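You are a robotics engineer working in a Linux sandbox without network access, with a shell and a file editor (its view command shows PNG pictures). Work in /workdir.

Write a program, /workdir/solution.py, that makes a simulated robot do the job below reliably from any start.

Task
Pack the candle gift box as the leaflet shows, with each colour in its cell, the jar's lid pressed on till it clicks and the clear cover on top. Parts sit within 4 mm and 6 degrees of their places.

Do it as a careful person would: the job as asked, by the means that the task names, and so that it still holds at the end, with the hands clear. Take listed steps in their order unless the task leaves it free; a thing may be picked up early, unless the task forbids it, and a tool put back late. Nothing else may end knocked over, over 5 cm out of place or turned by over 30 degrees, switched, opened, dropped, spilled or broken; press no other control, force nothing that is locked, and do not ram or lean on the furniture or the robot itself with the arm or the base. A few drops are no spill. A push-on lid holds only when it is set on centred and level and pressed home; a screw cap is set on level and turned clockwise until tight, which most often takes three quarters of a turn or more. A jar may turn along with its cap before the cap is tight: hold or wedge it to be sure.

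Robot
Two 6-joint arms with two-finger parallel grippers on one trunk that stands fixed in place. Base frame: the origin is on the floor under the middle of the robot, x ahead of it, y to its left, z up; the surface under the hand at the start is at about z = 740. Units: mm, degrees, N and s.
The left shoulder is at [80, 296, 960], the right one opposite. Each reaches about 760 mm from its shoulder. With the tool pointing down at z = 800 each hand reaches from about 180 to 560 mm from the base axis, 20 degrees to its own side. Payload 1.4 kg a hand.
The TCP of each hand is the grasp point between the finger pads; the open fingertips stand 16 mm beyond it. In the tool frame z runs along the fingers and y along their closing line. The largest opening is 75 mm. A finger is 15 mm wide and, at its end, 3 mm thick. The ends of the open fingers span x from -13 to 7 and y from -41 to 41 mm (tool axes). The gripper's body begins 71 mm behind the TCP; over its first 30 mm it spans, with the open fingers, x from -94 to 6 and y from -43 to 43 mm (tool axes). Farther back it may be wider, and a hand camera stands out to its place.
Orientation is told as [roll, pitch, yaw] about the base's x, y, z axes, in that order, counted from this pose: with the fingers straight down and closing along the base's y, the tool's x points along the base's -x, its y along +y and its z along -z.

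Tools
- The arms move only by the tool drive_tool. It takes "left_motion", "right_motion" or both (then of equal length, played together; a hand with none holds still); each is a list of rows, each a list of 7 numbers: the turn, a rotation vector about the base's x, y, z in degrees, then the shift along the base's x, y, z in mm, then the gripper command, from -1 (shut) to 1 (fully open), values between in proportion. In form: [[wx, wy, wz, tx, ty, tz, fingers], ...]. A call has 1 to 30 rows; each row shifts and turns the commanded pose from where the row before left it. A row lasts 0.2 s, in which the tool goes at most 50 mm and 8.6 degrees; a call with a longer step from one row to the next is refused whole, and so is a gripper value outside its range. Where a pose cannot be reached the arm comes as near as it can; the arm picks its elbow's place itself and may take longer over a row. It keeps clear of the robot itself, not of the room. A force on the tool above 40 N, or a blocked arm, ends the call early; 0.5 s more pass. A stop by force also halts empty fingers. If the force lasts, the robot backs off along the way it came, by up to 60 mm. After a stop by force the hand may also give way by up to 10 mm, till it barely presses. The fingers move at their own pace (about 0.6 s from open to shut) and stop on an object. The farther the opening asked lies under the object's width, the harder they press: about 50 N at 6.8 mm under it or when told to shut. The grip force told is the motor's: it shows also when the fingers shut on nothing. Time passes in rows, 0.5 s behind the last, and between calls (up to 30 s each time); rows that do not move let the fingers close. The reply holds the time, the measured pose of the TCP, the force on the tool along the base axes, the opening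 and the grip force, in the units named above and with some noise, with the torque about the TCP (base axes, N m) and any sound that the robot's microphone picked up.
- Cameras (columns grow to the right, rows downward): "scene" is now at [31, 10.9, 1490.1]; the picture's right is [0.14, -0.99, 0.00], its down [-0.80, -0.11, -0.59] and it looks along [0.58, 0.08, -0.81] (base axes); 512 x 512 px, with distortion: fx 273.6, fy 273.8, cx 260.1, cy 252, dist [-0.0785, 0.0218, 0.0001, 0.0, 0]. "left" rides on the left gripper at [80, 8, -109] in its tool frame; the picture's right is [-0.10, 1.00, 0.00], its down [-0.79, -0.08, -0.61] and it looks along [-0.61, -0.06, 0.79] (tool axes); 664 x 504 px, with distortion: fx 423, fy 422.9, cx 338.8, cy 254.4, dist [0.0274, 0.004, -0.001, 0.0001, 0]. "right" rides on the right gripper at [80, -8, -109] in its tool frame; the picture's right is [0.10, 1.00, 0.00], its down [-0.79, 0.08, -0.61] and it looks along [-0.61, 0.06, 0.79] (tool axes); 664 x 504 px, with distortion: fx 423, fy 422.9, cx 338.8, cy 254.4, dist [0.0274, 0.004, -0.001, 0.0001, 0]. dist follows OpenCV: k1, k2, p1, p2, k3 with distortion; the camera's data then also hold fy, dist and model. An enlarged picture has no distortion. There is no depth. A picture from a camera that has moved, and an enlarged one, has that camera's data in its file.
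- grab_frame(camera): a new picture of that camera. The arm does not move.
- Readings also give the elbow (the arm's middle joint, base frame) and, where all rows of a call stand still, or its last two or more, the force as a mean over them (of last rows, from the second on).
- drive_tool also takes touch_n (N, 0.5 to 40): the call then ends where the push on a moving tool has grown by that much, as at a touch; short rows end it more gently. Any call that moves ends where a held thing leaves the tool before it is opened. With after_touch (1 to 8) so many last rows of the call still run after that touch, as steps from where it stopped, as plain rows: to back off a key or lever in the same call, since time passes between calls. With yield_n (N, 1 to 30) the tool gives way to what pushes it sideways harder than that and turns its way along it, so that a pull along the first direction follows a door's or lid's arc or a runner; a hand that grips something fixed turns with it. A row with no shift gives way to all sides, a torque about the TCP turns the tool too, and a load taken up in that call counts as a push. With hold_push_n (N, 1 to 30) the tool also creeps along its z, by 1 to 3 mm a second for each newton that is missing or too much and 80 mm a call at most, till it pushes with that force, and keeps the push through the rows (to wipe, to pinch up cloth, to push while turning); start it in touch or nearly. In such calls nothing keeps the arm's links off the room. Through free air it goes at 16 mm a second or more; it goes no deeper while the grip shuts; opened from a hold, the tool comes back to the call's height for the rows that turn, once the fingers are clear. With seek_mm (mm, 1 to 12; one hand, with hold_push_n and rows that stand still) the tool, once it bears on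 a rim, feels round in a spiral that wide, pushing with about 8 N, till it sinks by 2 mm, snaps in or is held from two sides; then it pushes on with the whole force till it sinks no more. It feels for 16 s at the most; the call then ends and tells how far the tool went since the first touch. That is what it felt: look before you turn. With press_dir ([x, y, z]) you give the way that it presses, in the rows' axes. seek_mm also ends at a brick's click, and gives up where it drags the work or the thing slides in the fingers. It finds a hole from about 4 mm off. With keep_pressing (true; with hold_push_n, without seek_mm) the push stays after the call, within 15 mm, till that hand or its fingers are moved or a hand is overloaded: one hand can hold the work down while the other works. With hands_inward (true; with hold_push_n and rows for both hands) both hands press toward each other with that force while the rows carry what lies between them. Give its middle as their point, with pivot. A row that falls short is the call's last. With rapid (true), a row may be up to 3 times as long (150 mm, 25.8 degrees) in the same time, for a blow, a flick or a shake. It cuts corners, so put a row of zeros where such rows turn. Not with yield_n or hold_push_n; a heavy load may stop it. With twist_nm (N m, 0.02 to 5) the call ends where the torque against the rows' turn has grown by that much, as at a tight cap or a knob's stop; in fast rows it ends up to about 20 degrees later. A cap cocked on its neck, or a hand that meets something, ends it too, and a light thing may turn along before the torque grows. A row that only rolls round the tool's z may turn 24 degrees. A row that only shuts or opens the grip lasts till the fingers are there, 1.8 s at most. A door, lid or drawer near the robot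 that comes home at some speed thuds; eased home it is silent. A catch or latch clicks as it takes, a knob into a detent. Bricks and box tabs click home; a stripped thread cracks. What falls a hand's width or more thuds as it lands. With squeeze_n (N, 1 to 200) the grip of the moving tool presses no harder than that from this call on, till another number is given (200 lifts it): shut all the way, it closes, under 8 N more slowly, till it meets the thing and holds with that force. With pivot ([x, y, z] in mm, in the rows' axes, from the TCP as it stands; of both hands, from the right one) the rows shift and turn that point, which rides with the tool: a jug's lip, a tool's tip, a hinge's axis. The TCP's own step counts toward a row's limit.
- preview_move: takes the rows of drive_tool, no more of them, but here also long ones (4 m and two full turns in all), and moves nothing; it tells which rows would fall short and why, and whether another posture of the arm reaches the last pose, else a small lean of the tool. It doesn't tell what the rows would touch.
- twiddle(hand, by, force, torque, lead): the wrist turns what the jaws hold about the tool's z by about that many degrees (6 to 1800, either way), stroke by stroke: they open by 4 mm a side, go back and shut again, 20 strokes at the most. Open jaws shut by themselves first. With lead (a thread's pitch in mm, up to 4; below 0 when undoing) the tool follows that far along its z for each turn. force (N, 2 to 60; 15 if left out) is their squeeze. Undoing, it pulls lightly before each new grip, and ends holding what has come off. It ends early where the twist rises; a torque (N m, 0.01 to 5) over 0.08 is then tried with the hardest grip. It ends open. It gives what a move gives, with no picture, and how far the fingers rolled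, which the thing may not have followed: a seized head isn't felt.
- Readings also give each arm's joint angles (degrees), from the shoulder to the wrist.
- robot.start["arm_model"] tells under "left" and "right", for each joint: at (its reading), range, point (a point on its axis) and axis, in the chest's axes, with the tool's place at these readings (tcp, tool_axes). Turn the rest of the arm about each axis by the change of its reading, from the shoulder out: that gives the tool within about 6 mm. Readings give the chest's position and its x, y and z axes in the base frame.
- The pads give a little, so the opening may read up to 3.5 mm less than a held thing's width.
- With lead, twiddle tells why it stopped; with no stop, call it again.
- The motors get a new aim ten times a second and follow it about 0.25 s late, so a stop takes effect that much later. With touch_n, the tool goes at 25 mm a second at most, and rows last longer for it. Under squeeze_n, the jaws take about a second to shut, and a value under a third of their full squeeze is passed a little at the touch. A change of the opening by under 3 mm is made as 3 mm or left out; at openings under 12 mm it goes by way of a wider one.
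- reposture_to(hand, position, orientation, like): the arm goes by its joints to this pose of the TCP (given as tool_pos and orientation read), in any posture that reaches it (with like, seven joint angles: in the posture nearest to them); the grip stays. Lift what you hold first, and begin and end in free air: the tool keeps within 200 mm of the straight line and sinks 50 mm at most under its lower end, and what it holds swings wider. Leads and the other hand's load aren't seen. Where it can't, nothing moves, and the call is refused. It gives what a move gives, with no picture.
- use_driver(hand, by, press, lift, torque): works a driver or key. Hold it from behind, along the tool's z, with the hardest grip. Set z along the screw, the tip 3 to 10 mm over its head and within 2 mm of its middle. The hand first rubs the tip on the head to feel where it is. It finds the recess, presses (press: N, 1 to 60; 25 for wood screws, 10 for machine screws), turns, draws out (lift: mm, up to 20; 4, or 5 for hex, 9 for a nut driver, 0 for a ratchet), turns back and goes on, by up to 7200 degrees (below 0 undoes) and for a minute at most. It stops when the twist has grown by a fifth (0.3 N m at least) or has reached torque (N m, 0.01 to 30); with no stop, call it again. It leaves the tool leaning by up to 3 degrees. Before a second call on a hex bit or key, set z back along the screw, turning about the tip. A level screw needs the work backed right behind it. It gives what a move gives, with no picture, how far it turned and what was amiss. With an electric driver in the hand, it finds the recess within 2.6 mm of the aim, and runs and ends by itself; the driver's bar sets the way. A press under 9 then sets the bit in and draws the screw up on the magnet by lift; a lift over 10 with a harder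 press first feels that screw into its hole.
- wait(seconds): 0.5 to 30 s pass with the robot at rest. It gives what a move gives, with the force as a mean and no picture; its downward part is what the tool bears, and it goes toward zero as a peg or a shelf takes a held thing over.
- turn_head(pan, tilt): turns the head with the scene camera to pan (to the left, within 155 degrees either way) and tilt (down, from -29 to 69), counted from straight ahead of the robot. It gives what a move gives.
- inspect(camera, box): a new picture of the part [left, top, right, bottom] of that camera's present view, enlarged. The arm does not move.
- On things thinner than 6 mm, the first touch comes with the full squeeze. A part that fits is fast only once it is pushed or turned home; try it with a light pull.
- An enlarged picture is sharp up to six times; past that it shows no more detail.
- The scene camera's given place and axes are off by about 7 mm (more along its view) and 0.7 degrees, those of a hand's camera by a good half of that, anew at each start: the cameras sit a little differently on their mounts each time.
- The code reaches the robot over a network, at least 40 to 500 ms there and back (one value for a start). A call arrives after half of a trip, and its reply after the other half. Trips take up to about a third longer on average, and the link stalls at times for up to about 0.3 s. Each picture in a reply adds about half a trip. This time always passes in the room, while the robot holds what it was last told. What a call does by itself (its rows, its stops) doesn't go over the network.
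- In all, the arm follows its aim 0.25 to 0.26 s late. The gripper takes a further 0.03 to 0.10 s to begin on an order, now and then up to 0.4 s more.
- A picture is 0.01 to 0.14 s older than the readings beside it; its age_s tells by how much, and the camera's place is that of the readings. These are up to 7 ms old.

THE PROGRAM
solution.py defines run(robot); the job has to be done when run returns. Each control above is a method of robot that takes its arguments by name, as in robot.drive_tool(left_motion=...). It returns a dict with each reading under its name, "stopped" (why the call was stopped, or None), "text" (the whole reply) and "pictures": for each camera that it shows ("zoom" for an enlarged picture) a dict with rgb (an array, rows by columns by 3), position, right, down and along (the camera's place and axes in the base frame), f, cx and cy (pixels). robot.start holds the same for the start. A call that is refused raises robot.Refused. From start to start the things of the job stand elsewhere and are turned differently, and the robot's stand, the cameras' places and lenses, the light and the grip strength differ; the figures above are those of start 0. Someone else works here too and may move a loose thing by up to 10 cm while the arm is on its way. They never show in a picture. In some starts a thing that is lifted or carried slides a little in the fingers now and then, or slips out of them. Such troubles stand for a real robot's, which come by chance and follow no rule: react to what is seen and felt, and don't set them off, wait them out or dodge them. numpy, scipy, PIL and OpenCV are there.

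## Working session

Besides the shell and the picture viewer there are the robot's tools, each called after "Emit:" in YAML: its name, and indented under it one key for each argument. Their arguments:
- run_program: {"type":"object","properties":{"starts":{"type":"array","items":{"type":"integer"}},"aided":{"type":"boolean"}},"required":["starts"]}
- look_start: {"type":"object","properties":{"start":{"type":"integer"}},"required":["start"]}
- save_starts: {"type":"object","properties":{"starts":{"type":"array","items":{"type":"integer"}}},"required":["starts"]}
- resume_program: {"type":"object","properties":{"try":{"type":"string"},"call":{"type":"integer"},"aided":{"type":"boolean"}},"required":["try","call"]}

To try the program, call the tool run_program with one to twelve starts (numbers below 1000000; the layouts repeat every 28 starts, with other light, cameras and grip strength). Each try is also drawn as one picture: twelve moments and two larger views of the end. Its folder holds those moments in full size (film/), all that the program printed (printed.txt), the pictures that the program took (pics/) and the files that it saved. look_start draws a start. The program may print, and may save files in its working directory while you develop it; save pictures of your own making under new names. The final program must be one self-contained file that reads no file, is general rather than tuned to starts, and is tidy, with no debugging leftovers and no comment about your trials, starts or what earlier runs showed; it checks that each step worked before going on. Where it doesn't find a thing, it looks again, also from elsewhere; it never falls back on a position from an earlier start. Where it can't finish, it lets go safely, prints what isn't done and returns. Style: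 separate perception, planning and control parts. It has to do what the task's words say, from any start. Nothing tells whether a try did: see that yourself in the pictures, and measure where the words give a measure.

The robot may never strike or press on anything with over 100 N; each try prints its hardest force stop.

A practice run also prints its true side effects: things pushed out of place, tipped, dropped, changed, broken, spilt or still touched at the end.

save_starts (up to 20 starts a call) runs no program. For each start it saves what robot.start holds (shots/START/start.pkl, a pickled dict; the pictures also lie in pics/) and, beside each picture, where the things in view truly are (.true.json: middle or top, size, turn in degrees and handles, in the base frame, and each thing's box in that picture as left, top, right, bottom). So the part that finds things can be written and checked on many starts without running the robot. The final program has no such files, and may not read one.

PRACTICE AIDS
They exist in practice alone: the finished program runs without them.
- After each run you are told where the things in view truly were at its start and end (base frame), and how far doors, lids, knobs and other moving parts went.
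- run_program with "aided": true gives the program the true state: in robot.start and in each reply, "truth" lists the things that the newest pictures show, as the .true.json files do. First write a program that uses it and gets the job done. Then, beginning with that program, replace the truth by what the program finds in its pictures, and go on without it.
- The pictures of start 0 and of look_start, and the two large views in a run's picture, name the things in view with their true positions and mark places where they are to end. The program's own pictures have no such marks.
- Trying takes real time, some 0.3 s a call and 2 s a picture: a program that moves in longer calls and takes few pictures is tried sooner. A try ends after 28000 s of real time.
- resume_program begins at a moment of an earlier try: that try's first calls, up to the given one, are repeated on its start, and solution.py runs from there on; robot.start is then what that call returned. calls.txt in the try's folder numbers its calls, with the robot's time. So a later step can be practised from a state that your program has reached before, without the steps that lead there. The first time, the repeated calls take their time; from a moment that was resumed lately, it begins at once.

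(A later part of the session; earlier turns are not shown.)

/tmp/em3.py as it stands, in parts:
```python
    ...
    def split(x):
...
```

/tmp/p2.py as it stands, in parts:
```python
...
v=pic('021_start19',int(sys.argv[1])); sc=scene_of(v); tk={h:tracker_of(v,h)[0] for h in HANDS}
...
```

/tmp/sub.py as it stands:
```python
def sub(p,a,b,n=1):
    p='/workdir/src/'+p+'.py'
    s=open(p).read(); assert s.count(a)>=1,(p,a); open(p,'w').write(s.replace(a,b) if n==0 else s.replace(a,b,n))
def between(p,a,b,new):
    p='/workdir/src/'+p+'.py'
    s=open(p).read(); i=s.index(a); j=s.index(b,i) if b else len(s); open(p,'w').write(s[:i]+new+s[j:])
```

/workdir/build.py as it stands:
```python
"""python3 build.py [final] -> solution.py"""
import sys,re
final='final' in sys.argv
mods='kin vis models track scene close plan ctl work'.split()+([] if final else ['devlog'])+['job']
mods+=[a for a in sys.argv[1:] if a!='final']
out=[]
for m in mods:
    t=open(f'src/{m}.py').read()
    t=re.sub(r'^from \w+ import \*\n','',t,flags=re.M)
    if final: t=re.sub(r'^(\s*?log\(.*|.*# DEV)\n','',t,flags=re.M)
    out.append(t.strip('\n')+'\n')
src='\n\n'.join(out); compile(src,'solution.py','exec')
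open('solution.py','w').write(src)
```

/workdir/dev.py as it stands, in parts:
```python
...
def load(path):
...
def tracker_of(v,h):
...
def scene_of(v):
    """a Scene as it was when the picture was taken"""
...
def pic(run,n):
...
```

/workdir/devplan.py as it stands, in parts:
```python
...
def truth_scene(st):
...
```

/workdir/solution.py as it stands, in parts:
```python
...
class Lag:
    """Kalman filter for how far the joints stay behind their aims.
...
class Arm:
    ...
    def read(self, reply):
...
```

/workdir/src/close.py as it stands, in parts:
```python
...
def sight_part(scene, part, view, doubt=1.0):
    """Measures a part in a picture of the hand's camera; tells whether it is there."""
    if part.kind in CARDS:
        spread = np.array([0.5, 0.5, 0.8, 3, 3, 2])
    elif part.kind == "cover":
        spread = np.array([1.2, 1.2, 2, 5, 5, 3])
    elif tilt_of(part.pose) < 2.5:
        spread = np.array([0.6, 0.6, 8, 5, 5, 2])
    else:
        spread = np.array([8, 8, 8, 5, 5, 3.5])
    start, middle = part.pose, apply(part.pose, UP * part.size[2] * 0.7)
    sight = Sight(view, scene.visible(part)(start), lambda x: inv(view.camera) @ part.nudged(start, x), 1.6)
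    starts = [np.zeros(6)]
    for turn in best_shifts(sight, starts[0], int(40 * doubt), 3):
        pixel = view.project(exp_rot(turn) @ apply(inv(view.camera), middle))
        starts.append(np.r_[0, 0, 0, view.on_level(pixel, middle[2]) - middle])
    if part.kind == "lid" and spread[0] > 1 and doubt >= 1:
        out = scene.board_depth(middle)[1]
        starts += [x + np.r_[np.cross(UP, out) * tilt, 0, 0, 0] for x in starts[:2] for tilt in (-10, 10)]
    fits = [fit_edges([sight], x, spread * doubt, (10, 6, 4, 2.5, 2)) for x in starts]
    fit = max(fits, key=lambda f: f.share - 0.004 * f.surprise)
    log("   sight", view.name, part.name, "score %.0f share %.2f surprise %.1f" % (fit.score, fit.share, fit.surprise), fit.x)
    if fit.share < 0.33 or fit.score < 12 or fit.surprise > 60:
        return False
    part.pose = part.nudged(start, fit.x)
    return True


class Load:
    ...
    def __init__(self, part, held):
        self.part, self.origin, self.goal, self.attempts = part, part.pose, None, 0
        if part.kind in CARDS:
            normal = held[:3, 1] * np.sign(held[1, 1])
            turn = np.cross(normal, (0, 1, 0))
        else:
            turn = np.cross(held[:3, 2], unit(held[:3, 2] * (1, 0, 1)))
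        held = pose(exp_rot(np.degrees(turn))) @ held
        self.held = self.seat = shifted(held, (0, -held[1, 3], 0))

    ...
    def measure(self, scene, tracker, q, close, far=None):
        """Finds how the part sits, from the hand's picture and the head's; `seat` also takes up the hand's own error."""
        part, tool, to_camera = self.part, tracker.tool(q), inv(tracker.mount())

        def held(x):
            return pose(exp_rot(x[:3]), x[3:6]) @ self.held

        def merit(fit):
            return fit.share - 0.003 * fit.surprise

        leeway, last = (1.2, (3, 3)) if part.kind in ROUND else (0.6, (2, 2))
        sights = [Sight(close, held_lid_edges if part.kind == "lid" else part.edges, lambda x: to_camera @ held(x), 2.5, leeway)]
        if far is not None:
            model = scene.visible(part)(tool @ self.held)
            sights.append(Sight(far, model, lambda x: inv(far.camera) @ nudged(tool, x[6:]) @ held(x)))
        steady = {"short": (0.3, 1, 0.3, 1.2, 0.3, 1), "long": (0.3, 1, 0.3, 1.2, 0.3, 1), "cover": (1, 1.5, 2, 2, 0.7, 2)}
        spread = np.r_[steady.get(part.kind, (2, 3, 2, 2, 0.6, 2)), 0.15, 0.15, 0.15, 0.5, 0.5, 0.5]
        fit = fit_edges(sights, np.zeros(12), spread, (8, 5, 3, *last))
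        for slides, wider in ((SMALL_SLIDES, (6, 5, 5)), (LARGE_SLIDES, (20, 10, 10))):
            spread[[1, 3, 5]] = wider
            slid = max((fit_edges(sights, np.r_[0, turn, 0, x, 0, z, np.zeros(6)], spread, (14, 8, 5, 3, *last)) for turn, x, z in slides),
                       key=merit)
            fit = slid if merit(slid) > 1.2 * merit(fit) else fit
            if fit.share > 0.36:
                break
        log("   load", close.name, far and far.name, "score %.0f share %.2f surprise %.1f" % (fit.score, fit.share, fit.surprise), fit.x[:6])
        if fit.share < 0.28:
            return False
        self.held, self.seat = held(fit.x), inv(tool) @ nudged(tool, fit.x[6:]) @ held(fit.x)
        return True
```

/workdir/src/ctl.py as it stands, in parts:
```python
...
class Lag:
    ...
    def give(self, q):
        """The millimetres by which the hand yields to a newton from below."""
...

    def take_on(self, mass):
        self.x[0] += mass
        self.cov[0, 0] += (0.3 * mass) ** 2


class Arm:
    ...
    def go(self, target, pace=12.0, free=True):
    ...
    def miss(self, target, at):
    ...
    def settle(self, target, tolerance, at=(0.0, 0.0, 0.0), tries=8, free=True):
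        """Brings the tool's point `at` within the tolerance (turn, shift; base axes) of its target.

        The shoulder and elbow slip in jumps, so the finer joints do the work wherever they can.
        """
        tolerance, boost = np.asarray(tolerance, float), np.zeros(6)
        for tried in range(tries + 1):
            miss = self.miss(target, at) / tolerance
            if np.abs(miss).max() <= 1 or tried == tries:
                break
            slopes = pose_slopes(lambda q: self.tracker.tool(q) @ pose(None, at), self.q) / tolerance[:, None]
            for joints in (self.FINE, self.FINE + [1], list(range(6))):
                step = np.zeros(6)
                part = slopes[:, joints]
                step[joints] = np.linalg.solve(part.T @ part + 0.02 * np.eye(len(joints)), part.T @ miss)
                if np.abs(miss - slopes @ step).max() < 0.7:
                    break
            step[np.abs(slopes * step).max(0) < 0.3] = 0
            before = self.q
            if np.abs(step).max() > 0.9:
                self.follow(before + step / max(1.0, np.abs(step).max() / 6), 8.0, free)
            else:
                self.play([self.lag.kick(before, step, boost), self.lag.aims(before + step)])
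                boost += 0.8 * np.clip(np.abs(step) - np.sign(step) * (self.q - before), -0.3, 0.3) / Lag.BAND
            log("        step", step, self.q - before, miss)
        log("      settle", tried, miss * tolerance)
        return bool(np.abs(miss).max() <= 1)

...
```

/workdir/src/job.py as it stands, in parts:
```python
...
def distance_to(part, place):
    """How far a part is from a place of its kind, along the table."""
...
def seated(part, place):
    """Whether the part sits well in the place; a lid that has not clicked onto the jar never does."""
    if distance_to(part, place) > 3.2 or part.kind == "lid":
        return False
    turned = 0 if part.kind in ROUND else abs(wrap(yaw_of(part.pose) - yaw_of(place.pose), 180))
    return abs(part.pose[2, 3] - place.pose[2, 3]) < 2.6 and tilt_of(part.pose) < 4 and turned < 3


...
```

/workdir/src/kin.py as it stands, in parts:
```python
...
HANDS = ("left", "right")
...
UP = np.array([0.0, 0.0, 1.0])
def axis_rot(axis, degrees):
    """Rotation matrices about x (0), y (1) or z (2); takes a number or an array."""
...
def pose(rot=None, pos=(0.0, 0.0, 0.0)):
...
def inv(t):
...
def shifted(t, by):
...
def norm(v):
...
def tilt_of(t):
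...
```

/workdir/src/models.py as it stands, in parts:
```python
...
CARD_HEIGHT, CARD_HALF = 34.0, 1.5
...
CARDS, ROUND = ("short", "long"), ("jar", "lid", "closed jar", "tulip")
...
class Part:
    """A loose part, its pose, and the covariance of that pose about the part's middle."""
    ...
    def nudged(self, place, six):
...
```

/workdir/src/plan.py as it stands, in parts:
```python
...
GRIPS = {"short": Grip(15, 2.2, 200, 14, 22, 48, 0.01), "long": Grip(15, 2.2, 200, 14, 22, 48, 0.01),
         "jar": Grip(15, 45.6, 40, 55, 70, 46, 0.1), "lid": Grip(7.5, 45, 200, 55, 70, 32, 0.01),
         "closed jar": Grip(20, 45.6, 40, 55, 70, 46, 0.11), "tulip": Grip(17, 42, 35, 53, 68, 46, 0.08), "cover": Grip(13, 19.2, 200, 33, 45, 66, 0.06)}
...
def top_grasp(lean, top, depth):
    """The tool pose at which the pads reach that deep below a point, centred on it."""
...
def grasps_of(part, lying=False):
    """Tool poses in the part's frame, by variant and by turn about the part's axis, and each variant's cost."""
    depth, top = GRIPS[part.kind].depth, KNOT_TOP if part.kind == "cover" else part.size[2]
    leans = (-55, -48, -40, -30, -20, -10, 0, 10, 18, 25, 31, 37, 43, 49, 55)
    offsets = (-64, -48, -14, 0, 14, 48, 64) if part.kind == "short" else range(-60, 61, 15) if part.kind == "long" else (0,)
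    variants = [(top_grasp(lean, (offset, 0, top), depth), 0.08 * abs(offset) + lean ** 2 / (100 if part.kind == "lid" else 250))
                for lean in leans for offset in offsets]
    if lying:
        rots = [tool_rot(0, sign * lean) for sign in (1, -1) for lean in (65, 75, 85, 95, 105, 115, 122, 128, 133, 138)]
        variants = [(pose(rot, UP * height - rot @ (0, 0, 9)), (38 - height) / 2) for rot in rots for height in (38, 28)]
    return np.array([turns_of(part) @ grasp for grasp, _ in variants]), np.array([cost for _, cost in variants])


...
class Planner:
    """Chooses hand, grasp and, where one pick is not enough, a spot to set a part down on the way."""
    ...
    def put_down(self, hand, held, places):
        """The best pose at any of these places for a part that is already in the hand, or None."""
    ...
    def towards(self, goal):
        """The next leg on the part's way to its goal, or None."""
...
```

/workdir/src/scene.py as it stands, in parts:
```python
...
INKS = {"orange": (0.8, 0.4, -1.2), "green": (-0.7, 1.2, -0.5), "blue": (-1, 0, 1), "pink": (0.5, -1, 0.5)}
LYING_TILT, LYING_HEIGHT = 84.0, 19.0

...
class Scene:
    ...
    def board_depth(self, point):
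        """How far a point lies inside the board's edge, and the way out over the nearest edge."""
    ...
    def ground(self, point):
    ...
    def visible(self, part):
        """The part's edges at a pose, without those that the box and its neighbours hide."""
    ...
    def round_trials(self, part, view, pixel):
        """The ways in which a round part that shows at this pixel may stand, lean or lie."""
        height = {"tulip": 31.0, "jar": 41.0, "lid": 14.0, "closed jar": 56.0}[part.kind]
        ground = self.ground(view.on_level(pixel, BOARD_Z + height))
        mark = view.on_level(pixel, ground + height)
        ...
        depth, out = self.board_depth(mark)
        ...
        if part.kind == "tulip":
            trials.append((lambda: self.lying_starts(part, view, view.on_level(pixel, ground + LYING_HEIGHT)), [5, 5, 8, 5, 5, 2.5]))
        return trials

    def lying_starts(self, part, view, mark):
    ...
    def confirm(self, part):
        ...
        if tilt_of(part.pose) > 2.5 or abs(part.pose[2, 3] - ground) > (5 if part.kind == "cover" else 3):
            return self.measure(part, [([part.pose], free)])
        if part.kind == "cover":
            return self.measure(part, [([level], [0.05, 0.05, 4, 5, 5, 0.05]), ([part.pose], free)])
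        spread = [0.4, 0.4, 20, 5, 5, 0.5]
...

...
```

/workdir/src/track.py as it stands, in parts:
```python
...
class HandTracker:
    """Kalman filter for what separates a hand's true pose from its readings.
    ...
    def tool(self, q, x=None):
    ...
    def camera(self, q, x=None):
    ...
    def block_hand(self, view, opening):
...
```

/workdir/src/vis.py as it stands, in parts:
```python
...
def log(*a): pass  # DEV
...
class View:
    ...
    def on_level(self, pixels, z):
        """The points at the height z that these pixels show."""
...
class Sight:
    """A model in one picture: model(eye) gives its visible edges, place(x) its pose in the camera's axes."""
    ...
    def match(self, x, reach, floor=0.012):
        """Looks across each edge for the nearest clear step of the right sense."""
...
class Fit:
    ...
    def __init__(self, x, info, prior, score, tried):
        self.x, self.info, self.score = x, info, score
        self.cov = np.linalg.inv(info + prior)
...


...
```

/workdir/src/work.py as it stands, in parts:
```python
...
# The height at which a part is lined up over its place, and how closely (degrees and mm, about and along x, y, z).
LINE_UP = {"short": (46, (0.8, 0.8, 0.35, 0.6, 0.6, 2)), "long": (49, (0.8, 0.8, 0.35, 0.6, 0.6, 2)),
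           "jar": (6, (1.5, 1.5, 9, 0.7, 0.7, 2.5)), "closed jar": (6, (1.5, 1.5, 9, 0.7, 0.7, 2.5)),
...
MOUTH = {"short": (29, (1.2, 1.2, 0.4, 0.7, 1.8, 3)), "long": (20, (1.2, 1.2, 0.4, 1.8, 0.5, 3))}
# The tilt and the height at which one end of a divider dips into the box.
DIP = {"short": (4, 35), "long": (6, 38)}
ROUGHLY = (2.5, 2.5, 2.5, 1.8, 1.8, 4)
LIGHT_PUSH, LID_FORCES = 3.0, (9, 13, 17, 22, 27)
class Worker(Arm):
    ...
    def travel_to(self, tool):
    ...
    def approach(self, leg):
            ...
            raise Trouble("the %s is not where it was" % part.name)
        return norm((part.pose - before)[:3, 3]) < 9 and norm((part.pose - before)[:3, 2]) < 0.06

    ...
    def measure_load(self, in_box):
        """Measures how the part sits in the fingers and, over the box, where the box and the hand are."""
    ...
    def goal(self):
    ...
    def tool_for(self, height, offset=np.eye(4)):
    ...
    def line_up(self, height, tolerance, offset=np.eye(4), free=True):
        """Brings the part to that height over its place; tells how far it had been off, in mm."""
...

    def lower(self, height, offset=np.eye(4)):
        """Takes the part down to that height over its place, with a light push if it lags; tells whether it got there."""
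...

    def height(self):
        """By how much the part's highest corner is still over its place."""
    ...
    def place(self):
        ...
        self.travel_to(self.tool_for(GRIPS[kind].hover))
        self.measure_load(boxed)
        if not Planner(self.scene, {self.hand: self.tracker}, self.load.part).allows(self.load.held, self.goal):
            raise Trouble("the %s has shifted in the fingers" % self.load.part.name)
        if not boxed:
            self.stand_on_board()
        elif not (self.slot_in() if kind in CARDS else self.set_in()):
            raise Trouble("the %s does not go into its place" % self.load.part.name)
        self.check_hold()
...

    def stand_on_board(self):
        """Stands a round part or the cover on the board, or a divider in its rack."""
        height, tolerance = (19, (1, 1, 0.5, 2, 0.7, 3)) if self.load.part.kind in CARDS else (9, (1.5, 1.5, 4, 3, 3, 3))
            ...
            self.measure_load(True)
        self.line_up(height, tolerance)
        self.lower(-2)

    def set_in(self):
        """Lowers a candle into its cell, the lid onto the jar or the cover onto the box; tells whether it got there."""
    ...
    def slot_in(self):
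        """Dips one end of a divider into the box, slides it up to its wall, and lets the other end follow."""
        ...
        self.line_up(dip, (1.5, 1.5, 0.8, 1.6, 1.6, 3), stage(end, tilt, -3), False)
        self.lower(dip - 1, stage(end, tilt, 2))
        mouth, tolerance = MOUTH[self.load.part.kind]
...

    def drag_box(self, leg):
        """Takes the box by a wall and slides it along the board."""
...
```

View /tmp/m.png

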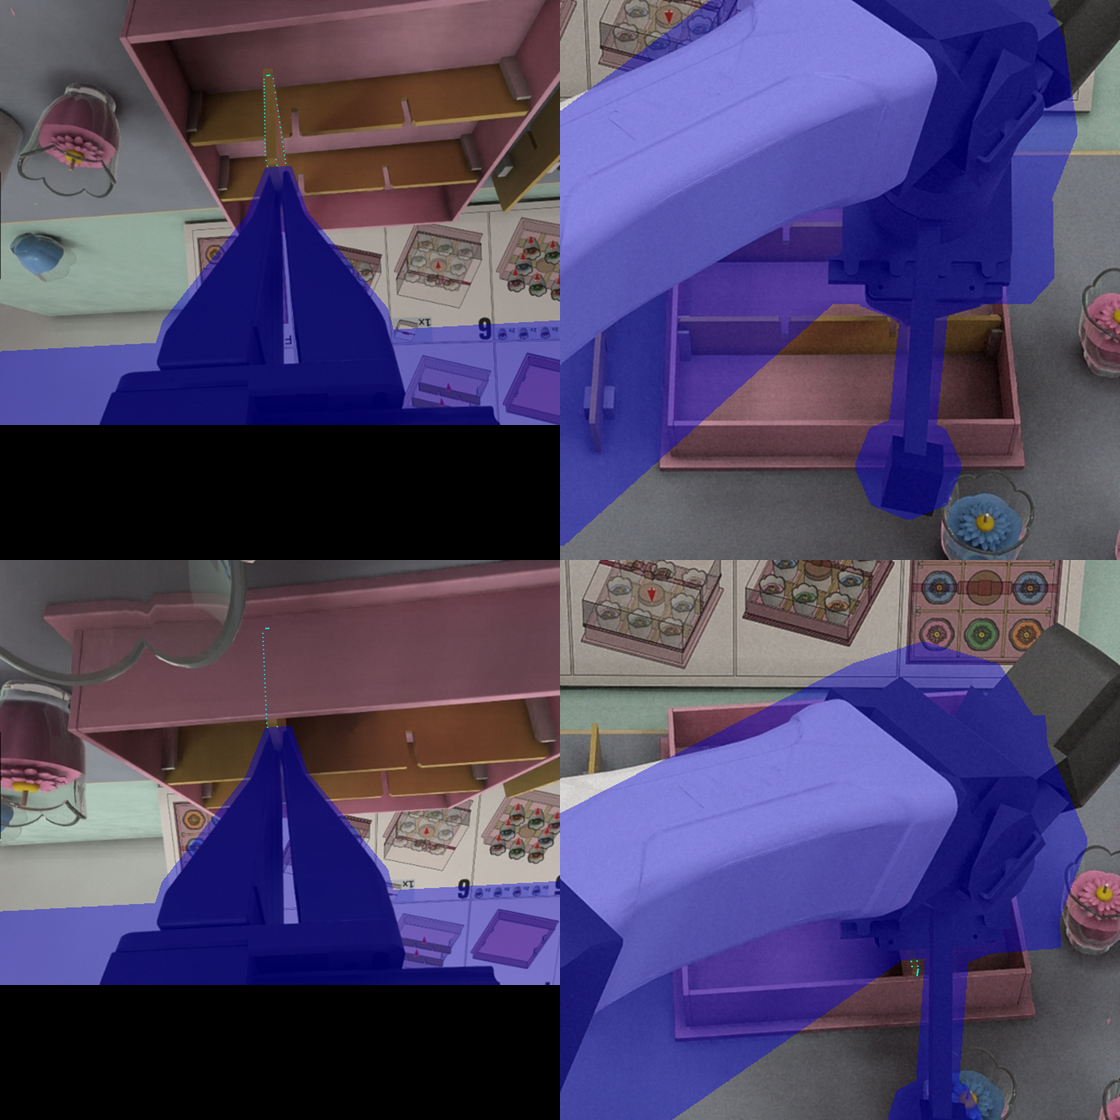

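```bash
cd /workdir; cat > /tmp/e1.py <<'E'
import sys; sys.path.insert(0,'/tmp')
from sub import *
sub('vis','''        self.x, self.info, self.score = x, info, score''','''        self.x, self.info, self.score, self.tried = x, info, score, tried''')
# sights
sub('close','''lambda x: inv(view.camera) @ part.nudged(start, x), 1.6)''','''lambda x: inv(view.camera) @ part.nudged(start, x), 1.6,
                  1.0 if part.kind in ROUND else 0.6)''')
sub('close','''    if fit.share < 0.33 or fit.score < 12 or fit.surprise > 60:
        return False
    part.pose = part.nudged(start, fit.x)
    return True''','''    if fit.share < 0.3 or fit.surprise > 60:
        return False
    if fit.score > 6:
        part.pose = part.nudged(start, fit.x)
    return True''')
between('close','''        leeway, last = (1.2''','''        steady =''','''        leeway, last = (1.2, (3, 3)) if part.kind in ROUND else (0.6, (2, 2))
        model = scene.visible(part)(tool @ self.held)
        sights = [Sight(close, held_lid_edges if part.kind == "lid" else model, lambda x: to_camera @ held(x), 2.5, leeway)]
        if far is not None:
            sights.append(Sight(far, model, lambda x: inv(far.camera) @ nudged(tool, x[6:]) @ held(x)))
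''')
sub('close','''(8, 5, 3, *last))
        for slides''','''(8, 5, 3, *last))
        if fit.tried < 15:
            return True
        for slides''')
sub('close','''            fit = slid if merit(slid) > 1.2 * merit(fit) else fit''','''            fit = slid if merit(slid) > 1.2 * merit(fit) and slid.score > fit.score + 3 else fit''')
sub('close','''        self.held, self.seat = held(fit.x), inv(tool)''','''        self.doubtful |= abs(fit.x[1]) > 2 or norm(fit.x[3:6]) > 2.5
        self.held, self.seat = held(fit.x), inv(tool)''')
sub('close','''        self.part, self.origin, self.goal, self.attempts = part, part.pose, None, 0''','''        self.part, self.origin, self.goal, self.attempts, self.doubtful = part, part.pose, None, 0, False''')
sub('close','''        """Finds how the part sits, from the hand's picture and the head's; `seat` also takes up the hand's own error."""''','''        """Finds how the part sits, from the hand's picture and the head's; tells whether they agree with it being held.

        `seat` also takes up the hand's own error. A part that is hidden keeps its pose.
        """''')
# lag
sub('ctl','''    def take_on(self''','''    def slipped(self, by):
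        """Joints that were to stay put have moved by these angles, so their bias is other than thought."""
        self.x[1:7] -= 0.6 * by
        self.cov[1:7, 1:7] += np.diag(0.4 * by) ** 2

    def take_on(self''')
sub('ctl','''            log("        step"''','''            self.lag.slipped((self.q - before) * (free & (step == 0) & (np.abs(self.q - before) > 0.5)))
            log("        step"''')
# work
sub('work','"long": (49, (0.8','"long": (52, (0.8')
sub('work','"long": (6, 38)}','"long": (8, 42)}')
between('work','    def lower(self','    def height(self','''    def push(self, target, way, enough, most):
        """Takes the tool to the target, aiming up to `most` beyond it along `way` if it lags; tells how far it stays short."""
        beyond = 0.0
        for _ in range(3):
            self.go(shifted(target, way * beyond), 5.0, False)
            short = self.miss(target, self.load.seat[:3, 3])[3:] @ way
            log("   push", way, "%.1f" % beyond, self.miss(target, self.load.seat[:3, 3]), self.force)
            further = min(beyond + short, most)
            if not enough < short < 15 or further < beyond + 1:
                break
            beyond = further
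        return short

    def lower(self, height, offset=np.eye(4)):
        """Takes the part down to that height over its place, with a light push at most; tells whether it got there."""
        log("   lower", height)
        return self.push(self.tool_for(height, offset), -UP, 3, LIGHT_PUSH * self.lag.give(self.q)) < 5.5

''')
sub('work','''        self.measure_load(boxed)
        if not Planner''','''        self.measure_load(boxed)
        if kind in CARDS and (self.load.doubtful or self.load.attempts):
            self.show_broadside()
            self.travel_to(self.tool_for(GRIPS[kind].hover))
        if not Planner''')
sub('work','''        if not boxed:
            self.stand_on_board()
        elif not (self.slot_in() if kind in CARDS else self.set_in()):
            raise''','''        if not (self.stand_on_board if not boxed else self.slot_in if kind in CARDS else self.set_in)():
            raise''')
sub('work','''    def stand_on_board(self):
        """Stands a round part or the cover on the board, or a divider in its rack."""''','''    def show_broadside(self):
        """Turns a divider's face to the head camera, which shows best how it has slid in the fingers."""
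        stages = [self.scene.box @ pose(axis_rot(2, yaw), (x, 0, 70)) for yaw in (90, 70, 110) for x in (-30, -60)]
        stage = Planner(self.scene, {self.hand: self.tracker}, self.load.part).put_down(self.hand, self.load.held, stages)
        if stage is not None:
            self.travel_to(stage @ inv(self.load.seat))
            self.measure_load(True)

    def stand_on_board(self):
        """Stands a round part or the cover on the board, or a divider in its rack; tells whether it got there."""''')
sub('work','''        self.line_up(height, tolerance)
        self.lower(-2)
''','''        self.line_up(height, tolerance)
        return self.lower(-1) or self.height() < 8
''')
between('work','''        self.lower(dip - 1, stage(end, tilt, 2))''','    def drag_box','''        self.push(self.tool_for(dip - 1, stage(end, tilt, 2)), end * self.goal[:3, 0], 1.5, 4)
        mouth, tolerance = MOUTH[self.load.part.kind]
        if not self.lower(mouth - 1, stage(end, 0, 1.5)) and self.height() > mouth + 6:
            return False
        for _ in range(3):
            self.measure_load(True)
            log("   ends", end, self.height())
            if self.height() > CARD_HEIGHT + 0.5:
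                return False
            self.line_up(min(mouth, self.height()), tolerance, free=False)
            if self.lower(mouth - 12):
                self.lower(-1.5)
                return self.height() < 5.5
        return False

''')
sub('work','''norm((part.pose - before)[:3, 2]) < 0.06''','''norm((part.pose - before)[:3, 2]) < (0.15 if tilt_of(before) > 4 else 0.06)''')
# plan
sub('plan','''range(-60, 61, 15) if part.kind == "long" else (0,)
    variants = [(top_grasp(lean, (offset, 0, top), depth), 0.08 * abs(offset) + lean''','''range(-60, 61, 15) if part.kind == "long" else (0,)
    offsets, per_mm = ((-4, 0, 4), 1.0) if tilt_of(part.pose) > 45 else (offsets, 0.08)
    variants = [(top_grasp(lean, (offset, 0, top), depth), per_mm * abs(offset) + lean''')
# scene
sub('scene','''            return self.measure(part, [([part.pose], free)])
        if part.kind == "cover":
            return self.measure(part, [([level], [0.05, 0.05, 4, 5, 5, 0.05]), ([part.pose], free)])''','''            return self.measure(part, [([part.pose], [1, 1, 3, 3, 3, 0.2]), ([part.pose], free)], 0.06)
        if part.kind == "cover":
            return self.measure(part, [([level], [0.05, 0.05, 4, 5, 5, 0.05]), ([part.pose], free)], 0.2 if self.covered else 0.03)''')
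sub('scene','''            trials.append((lambda: self.lying_starts(part, view, view.on_level(pixel, ground + LYING_HEIGHT)), [5, 5, 8, 5, 5, 2.5]))''','''            lying = view.on_level(pixel, ground + LYING_HEIGHT)
            trials.append((lambda: self.lying_starts(part, view, lying), [5, 5, 8, 5, 5, 2.5 if abs(depth) < 40 else 0.5]))''')
sub('scene','84.0, 19.0','84.0, 19.6')
sub('job','''    if distance_to(part, place) > 3.2 or''','''    if distance_to(part, place) > (6 if part.kind == "cover" else 3.2) or''')
E
python3 /tmp/e1.py && python3 /tmp/p2.py 125 | tail -8 | cut -c1-150 | head -3; cat > /tmp/s2.py <<'E'
import sys,re,glob; sys.path.insert(0,'/workdir')
from dev import *
import close
from close import *
out=[]
close.log=lambda *a: out.append(a)
for f in sorted(glob.glob('runs/021_start*/log.txt')):
    run=f.split('/')[1]
    for l in open(f):
        m=re.match(r'   sight v(\d+) (.*?) score (\d+) share (\S+)',l)
        if m and float(m[4])<.38 and m[2].split()[-1] in ROUND:
            n=int(m[1]); c=pic(run,n); h=c.meta['cam']; t,a=tracker_of(c,h); c.camera=t.camera(a['q']); t.block_hand(c,a['opening']); sc=scene_of(c)
            if a['load']: continue
            p=min([p for p in sc.parts if p.name==m[2]],key=lambda p:norm(p.middle-t.tool(a['q'])[:3,3]))
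            ok=sight_part(sc,p,c); print(run[4:],n,m[2],m[4],ok,out[-1][3])
E
python3 /tmp/s2.py
```

```text
(3, 0) room 51.9 [ 0.59  0.11 -0.8 ] [ 623.48 -151.22  759.75] [16.52 60.13 69.92 13.13 94.25  9.58] 14 10039 [-3.2] [28.14]
Leg(cost=np.float64(62.486990701731266), hand='right', part=<models.Part object at 0x7f7cdd0c3070>, pick=array([[  -0.7 ,   -0.18,    0.69,  623.75],
       [  -0.13,    0.98,    0.13, -151.17],
start0 83 orange tulip 0.25 True score 50 share 0.35 surprise 0.2
start0 90 green tulip 0.35 True score 72 share 0.51 surprise 0.6
start0 104 blue tulip 0.35 True score 68 share 0.48 surprise 0.3
start1 89 orange tulip 0.03 False score 5 share 0.03 surprise 0.7
start1 101 green tulip 0.35 True score 73 share 0.51 surprise 0.6
start1 106 green tulip 0.35 True score 73 share 0.51 surprise 0.5
start1 140 pink tulip 0.37 True score 59 share 0.47 surprise 0.1
start1 152 green tulip 0.34 True score 64 share 0.46 surprise 0.5
start1 153 green tulip 0.33 True score 72 share 0.50 surprise 0.5
start11 83 lid 0.29 True score 35 share 0.31 surprise 0.1
start11 97 orange tulip 0.34 True score 64 share 0.45 surprise 0.3
start11 103 green tulip 0.03 False score 5 share 0.04 surprise 0.3
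start11 108 green tulip 0.26 True score 47 share 0.38 surprise 0.6
start11 115 pink tulip 0.37 True score 71 share 0.50 surprise 0.0
start11 122 blue tulip 0.31 True score 53 share 0.38 surprise 0.2
start11 134 blue tulip 0.33 True score 66 share 0.46 surprise 0.3
start11 154 green tulip 0.32 True score 46 share 0.43 surprise 1.9
start11 165 green tulip 0.34 True score 49 share 0.45 surprise 1.4
start11 166 green tulip 0.36 True score 45 share 0.46 surprise 0.2
start11 179 green tulip 0.33 True score 51 share 0.40 surprise 0.1
start12 98 orange tulip 0.37 True score 58 share 0.46 surprise 2.1
start12 105 green tulip 0.36 True score 60 share 0.42 surprise 0.1
start12 112 pink tulip 0.35 True score 67 share 0.47 surprise 0.3
start12 119 blue tulip 0.35 True score 59 share 0.42 surprise 0.1
start12 126 blue tulip 0.25 True score 34 share 0.36 surprise 0.7
start16 81 lid 0.32 True score 48 share 0.43 surprise 0.1
start16 96 green tulip 0.37 True score 75 share 0.52 surprise 0.2
start16 116 blue tulip 0.31 True score 61 share 0.43 surprise 0.6
start16 120 blue tulip 0.31 True score 60 share 0.42 surprise 0.2
start16 124 blue tulip 0.34 True score 64 share 0.46 surprise 1.0
start16 125 blue tulip 0.32 True score 67 share 0.48 surprise 0.7
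start19 15 orange tulip 0.37 True score 72 share 0.52 surprise 0.1
start19 16 orange tulip 0.36 True score 71 share 0.50 surprise 0.4
start19 93 orange tulip 0.34 True score 65 share 0.45 surprise 1.0
start19 94 orange tulip 0.24 True score 47 share 0.33 surprise 0.2
start19 108 pink tulip 0.36 True score 56 share 0.45 surprise 0.2
start19 115 blue tulip 0.28 True score 67 share 0.47 surprise 1.3
start19 121 blue tulip 0.03 False score 6 share 0.04 surprise 0.9
start2 89 orange tulip 0.33 True score 67 share 0.47 surprise 7.7
start2 93 orange tulip 0.28 True score 62 share 0.44 surprise 6.7
start2 97 orange tulip 0.30 True score 62 share 0.44 surprise 7.1
start2 101 orange tulip 0.30 True score 63 share 0.44 surprise 8.8
start2 105 orange tulip 0.31 True score 65 share 0.46 surprise 8.0
start2 109 orange tulip 0.32 True score 66 share 0.47 surprise 8.7
start2 113 orange tulip 0.35 True score 69 share 0.49 surprise 8.5
start2 114 orange tulip 0.25 True score 58 share 0.41 surprise 0.6
start2 121 green tulip 0.29 True score 56 share 0.39 surprise 0.4
start2 135 blue tulip 0.36 True score 70 share 0.49 surprise 0.2
start2 169 orange tulip 0.31 True score 51 share 0.41 surprise 4.6
start2 173 orange tulip 0.35 True score 60 share 0.48 surprise 4.3
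start2 175 orange tulip 0.34 True score 59 share 0.48 surprise 0.2
start4 91 green tulip 0.37 True score 74 share 0.52 surprise 0.3
start4 125 green tulip 0.37 True score 64 share 0.45 surprise 2.0
start4 126 green tulip 0.28 True score 53 share 0.37 surprise 0.1
start6 83 orange tulip 0.36 True score 71 share 0.50 surprise 0.1
start6 104 blue tulip 0.31 True score 61 share 0.44 surprise 0.4
start8 83 orange tulip 0.31 True score 52 share 0.41 surprise 1.0
start8 90 green tulip 0.30 True score 53 share 0.38 surprise 0.1
start8 97 pink tulip 0.36 True score 61 share 0.48 surprise 0.4
start8 104 blue tulip 0.32 True score 66 share 0.46 surprise 0.4
start9 96 orange tulip 0.24 True score 61 share 0.43 surprise 1.7
start9 103 green tulip 0.28 True score 58 share 0.41 surprise 0.7
start9 117 blue tulip 0.31 True score 58 share 0.41 surprise 0.2
```

```bash
cd /workdir; sed -i 's/if fit.share < 0.3 or fit.surprise > 60/if fit.share < 0.24 or fit.surprise > 60/' src/close.py; cat > /tmp/p3.py <<'E'
import sys,time; sys.path.insert(0,'/workdir')
from devplan import *
st=int(sys.argv[1]); y=float(sys.argv[2])
sc=truth_scene(st); tk={h:HandTracker(h) for h in HANDS}
sc.parts=[p for p in sc.parts if p.kind in('cover',)]
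goal=sc.box@pose(axis_rot(2,90),(0,-58,5))
for x in map(float,sys.argv[3:]):
    out=[]; t0=time.time()
    for hd in range(0,360,45):
        m=np.array([x,y,0]); m[2]=sc.ground(m)+20
        p=Part('tulip',pose(axis_rot(2,hd)@axis_rot(1,84),m)@pose(None,-UP*27),'blue'); sc.parts=sc.parts[:1]+[p]
        l=Planner(sc,tk,p).towards(goal)
        out.append('%d:%s'%(hd,'FAIL' if l is None else ('turn' if tilt_of(l.drop)>45 else 'up')+'%.0f'%l.cost))
    print(st,x,y,'depth %.0f'%sc.board_depth(m)[0],*out,'%.0fs'%(time.time()-t0),flush=True)
E
(timeout 550 python3 /tmp/p3.py 6 -200 250 310 450 560 620 690 > /tmp/a.txt &  timeout 550 python3 /tmp/p3.py 6 -400 250 310 450 560 620 690 > /tmp/b.txt; wait); cat /tmp/a.txt /tmp/b.txt
```

```text
6 250.0 -200.0 depth -98 0:up50 45:up51 90:up46 135:turn49 180:turn48 225:turn48 270:up47 315:up49 12s
6 310.0 -200.0 depth -38 0:up56 45:up61 90:up50 135:up59 180:turn45 225:up71 270:up47 315:up54 7s
6 450.0 -200.0 depth 100 0:turn46 45:turn48 90:up54 135:up48 180:up55 225:up56 270:up42 315:up64 6s
6 560.0 -200.0 depth 88 0:turn53 45:turn53 90:up76 135:up57 180:up56 225:up57 270:up45 315:turn54 7s
6 620.0 -200.0 depth 28 0:turn54 45:turn56 90:turn68 135:up59 180:up56 225:up57 270:up69 315:turn60 9s
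6 690.0 -200.0 depth -42 0:turn57 45:turn76 90:FAIL 135:FAIL 180:up61 225:up66 270:FAIL 315:turn92 9s
6 250.0 -400.0 depth -100 0:up49 45:up50 90:up48 135:turn49 180:turn49 225:up81 270:up47 315:up49 8s
6 310.0 -400.0 depth -100 0:up56 45:up50 90:up50 135:up73 180:turn47 225:up48 270:up47 315:up55 6s
6 450.0 -400.0 depth -100 0:turn48 45:up66 90:up50 135:up60 180:up57 225:up49 270:up53 315:turn50 6s
6 560.0 -400.0 depth -100 0:turn52 45:turn55 90:up51 135:up62 180:up57 225:up57 270:up77 315:turn54 7s
6 620.0 -400.0 depth -100 0:turn54 45:turn60 90:up77 135:up63 180:up57 225:up60 270:turn67 315:turn57 9s
6 690.0 -400.0 depth -100 0:turn58 45:turn87 90:FAIL 135:up65 180:up58 225:up88 270:FAIL 315:turn78 9s
```

```bash
cd /workdir; python3 build.py && python3 -c "import ast;ast.parse(open('solution.py').read())" && python3 -m pyflakes solution.py 2>/dev/null | head
```

```text
(no output)
```

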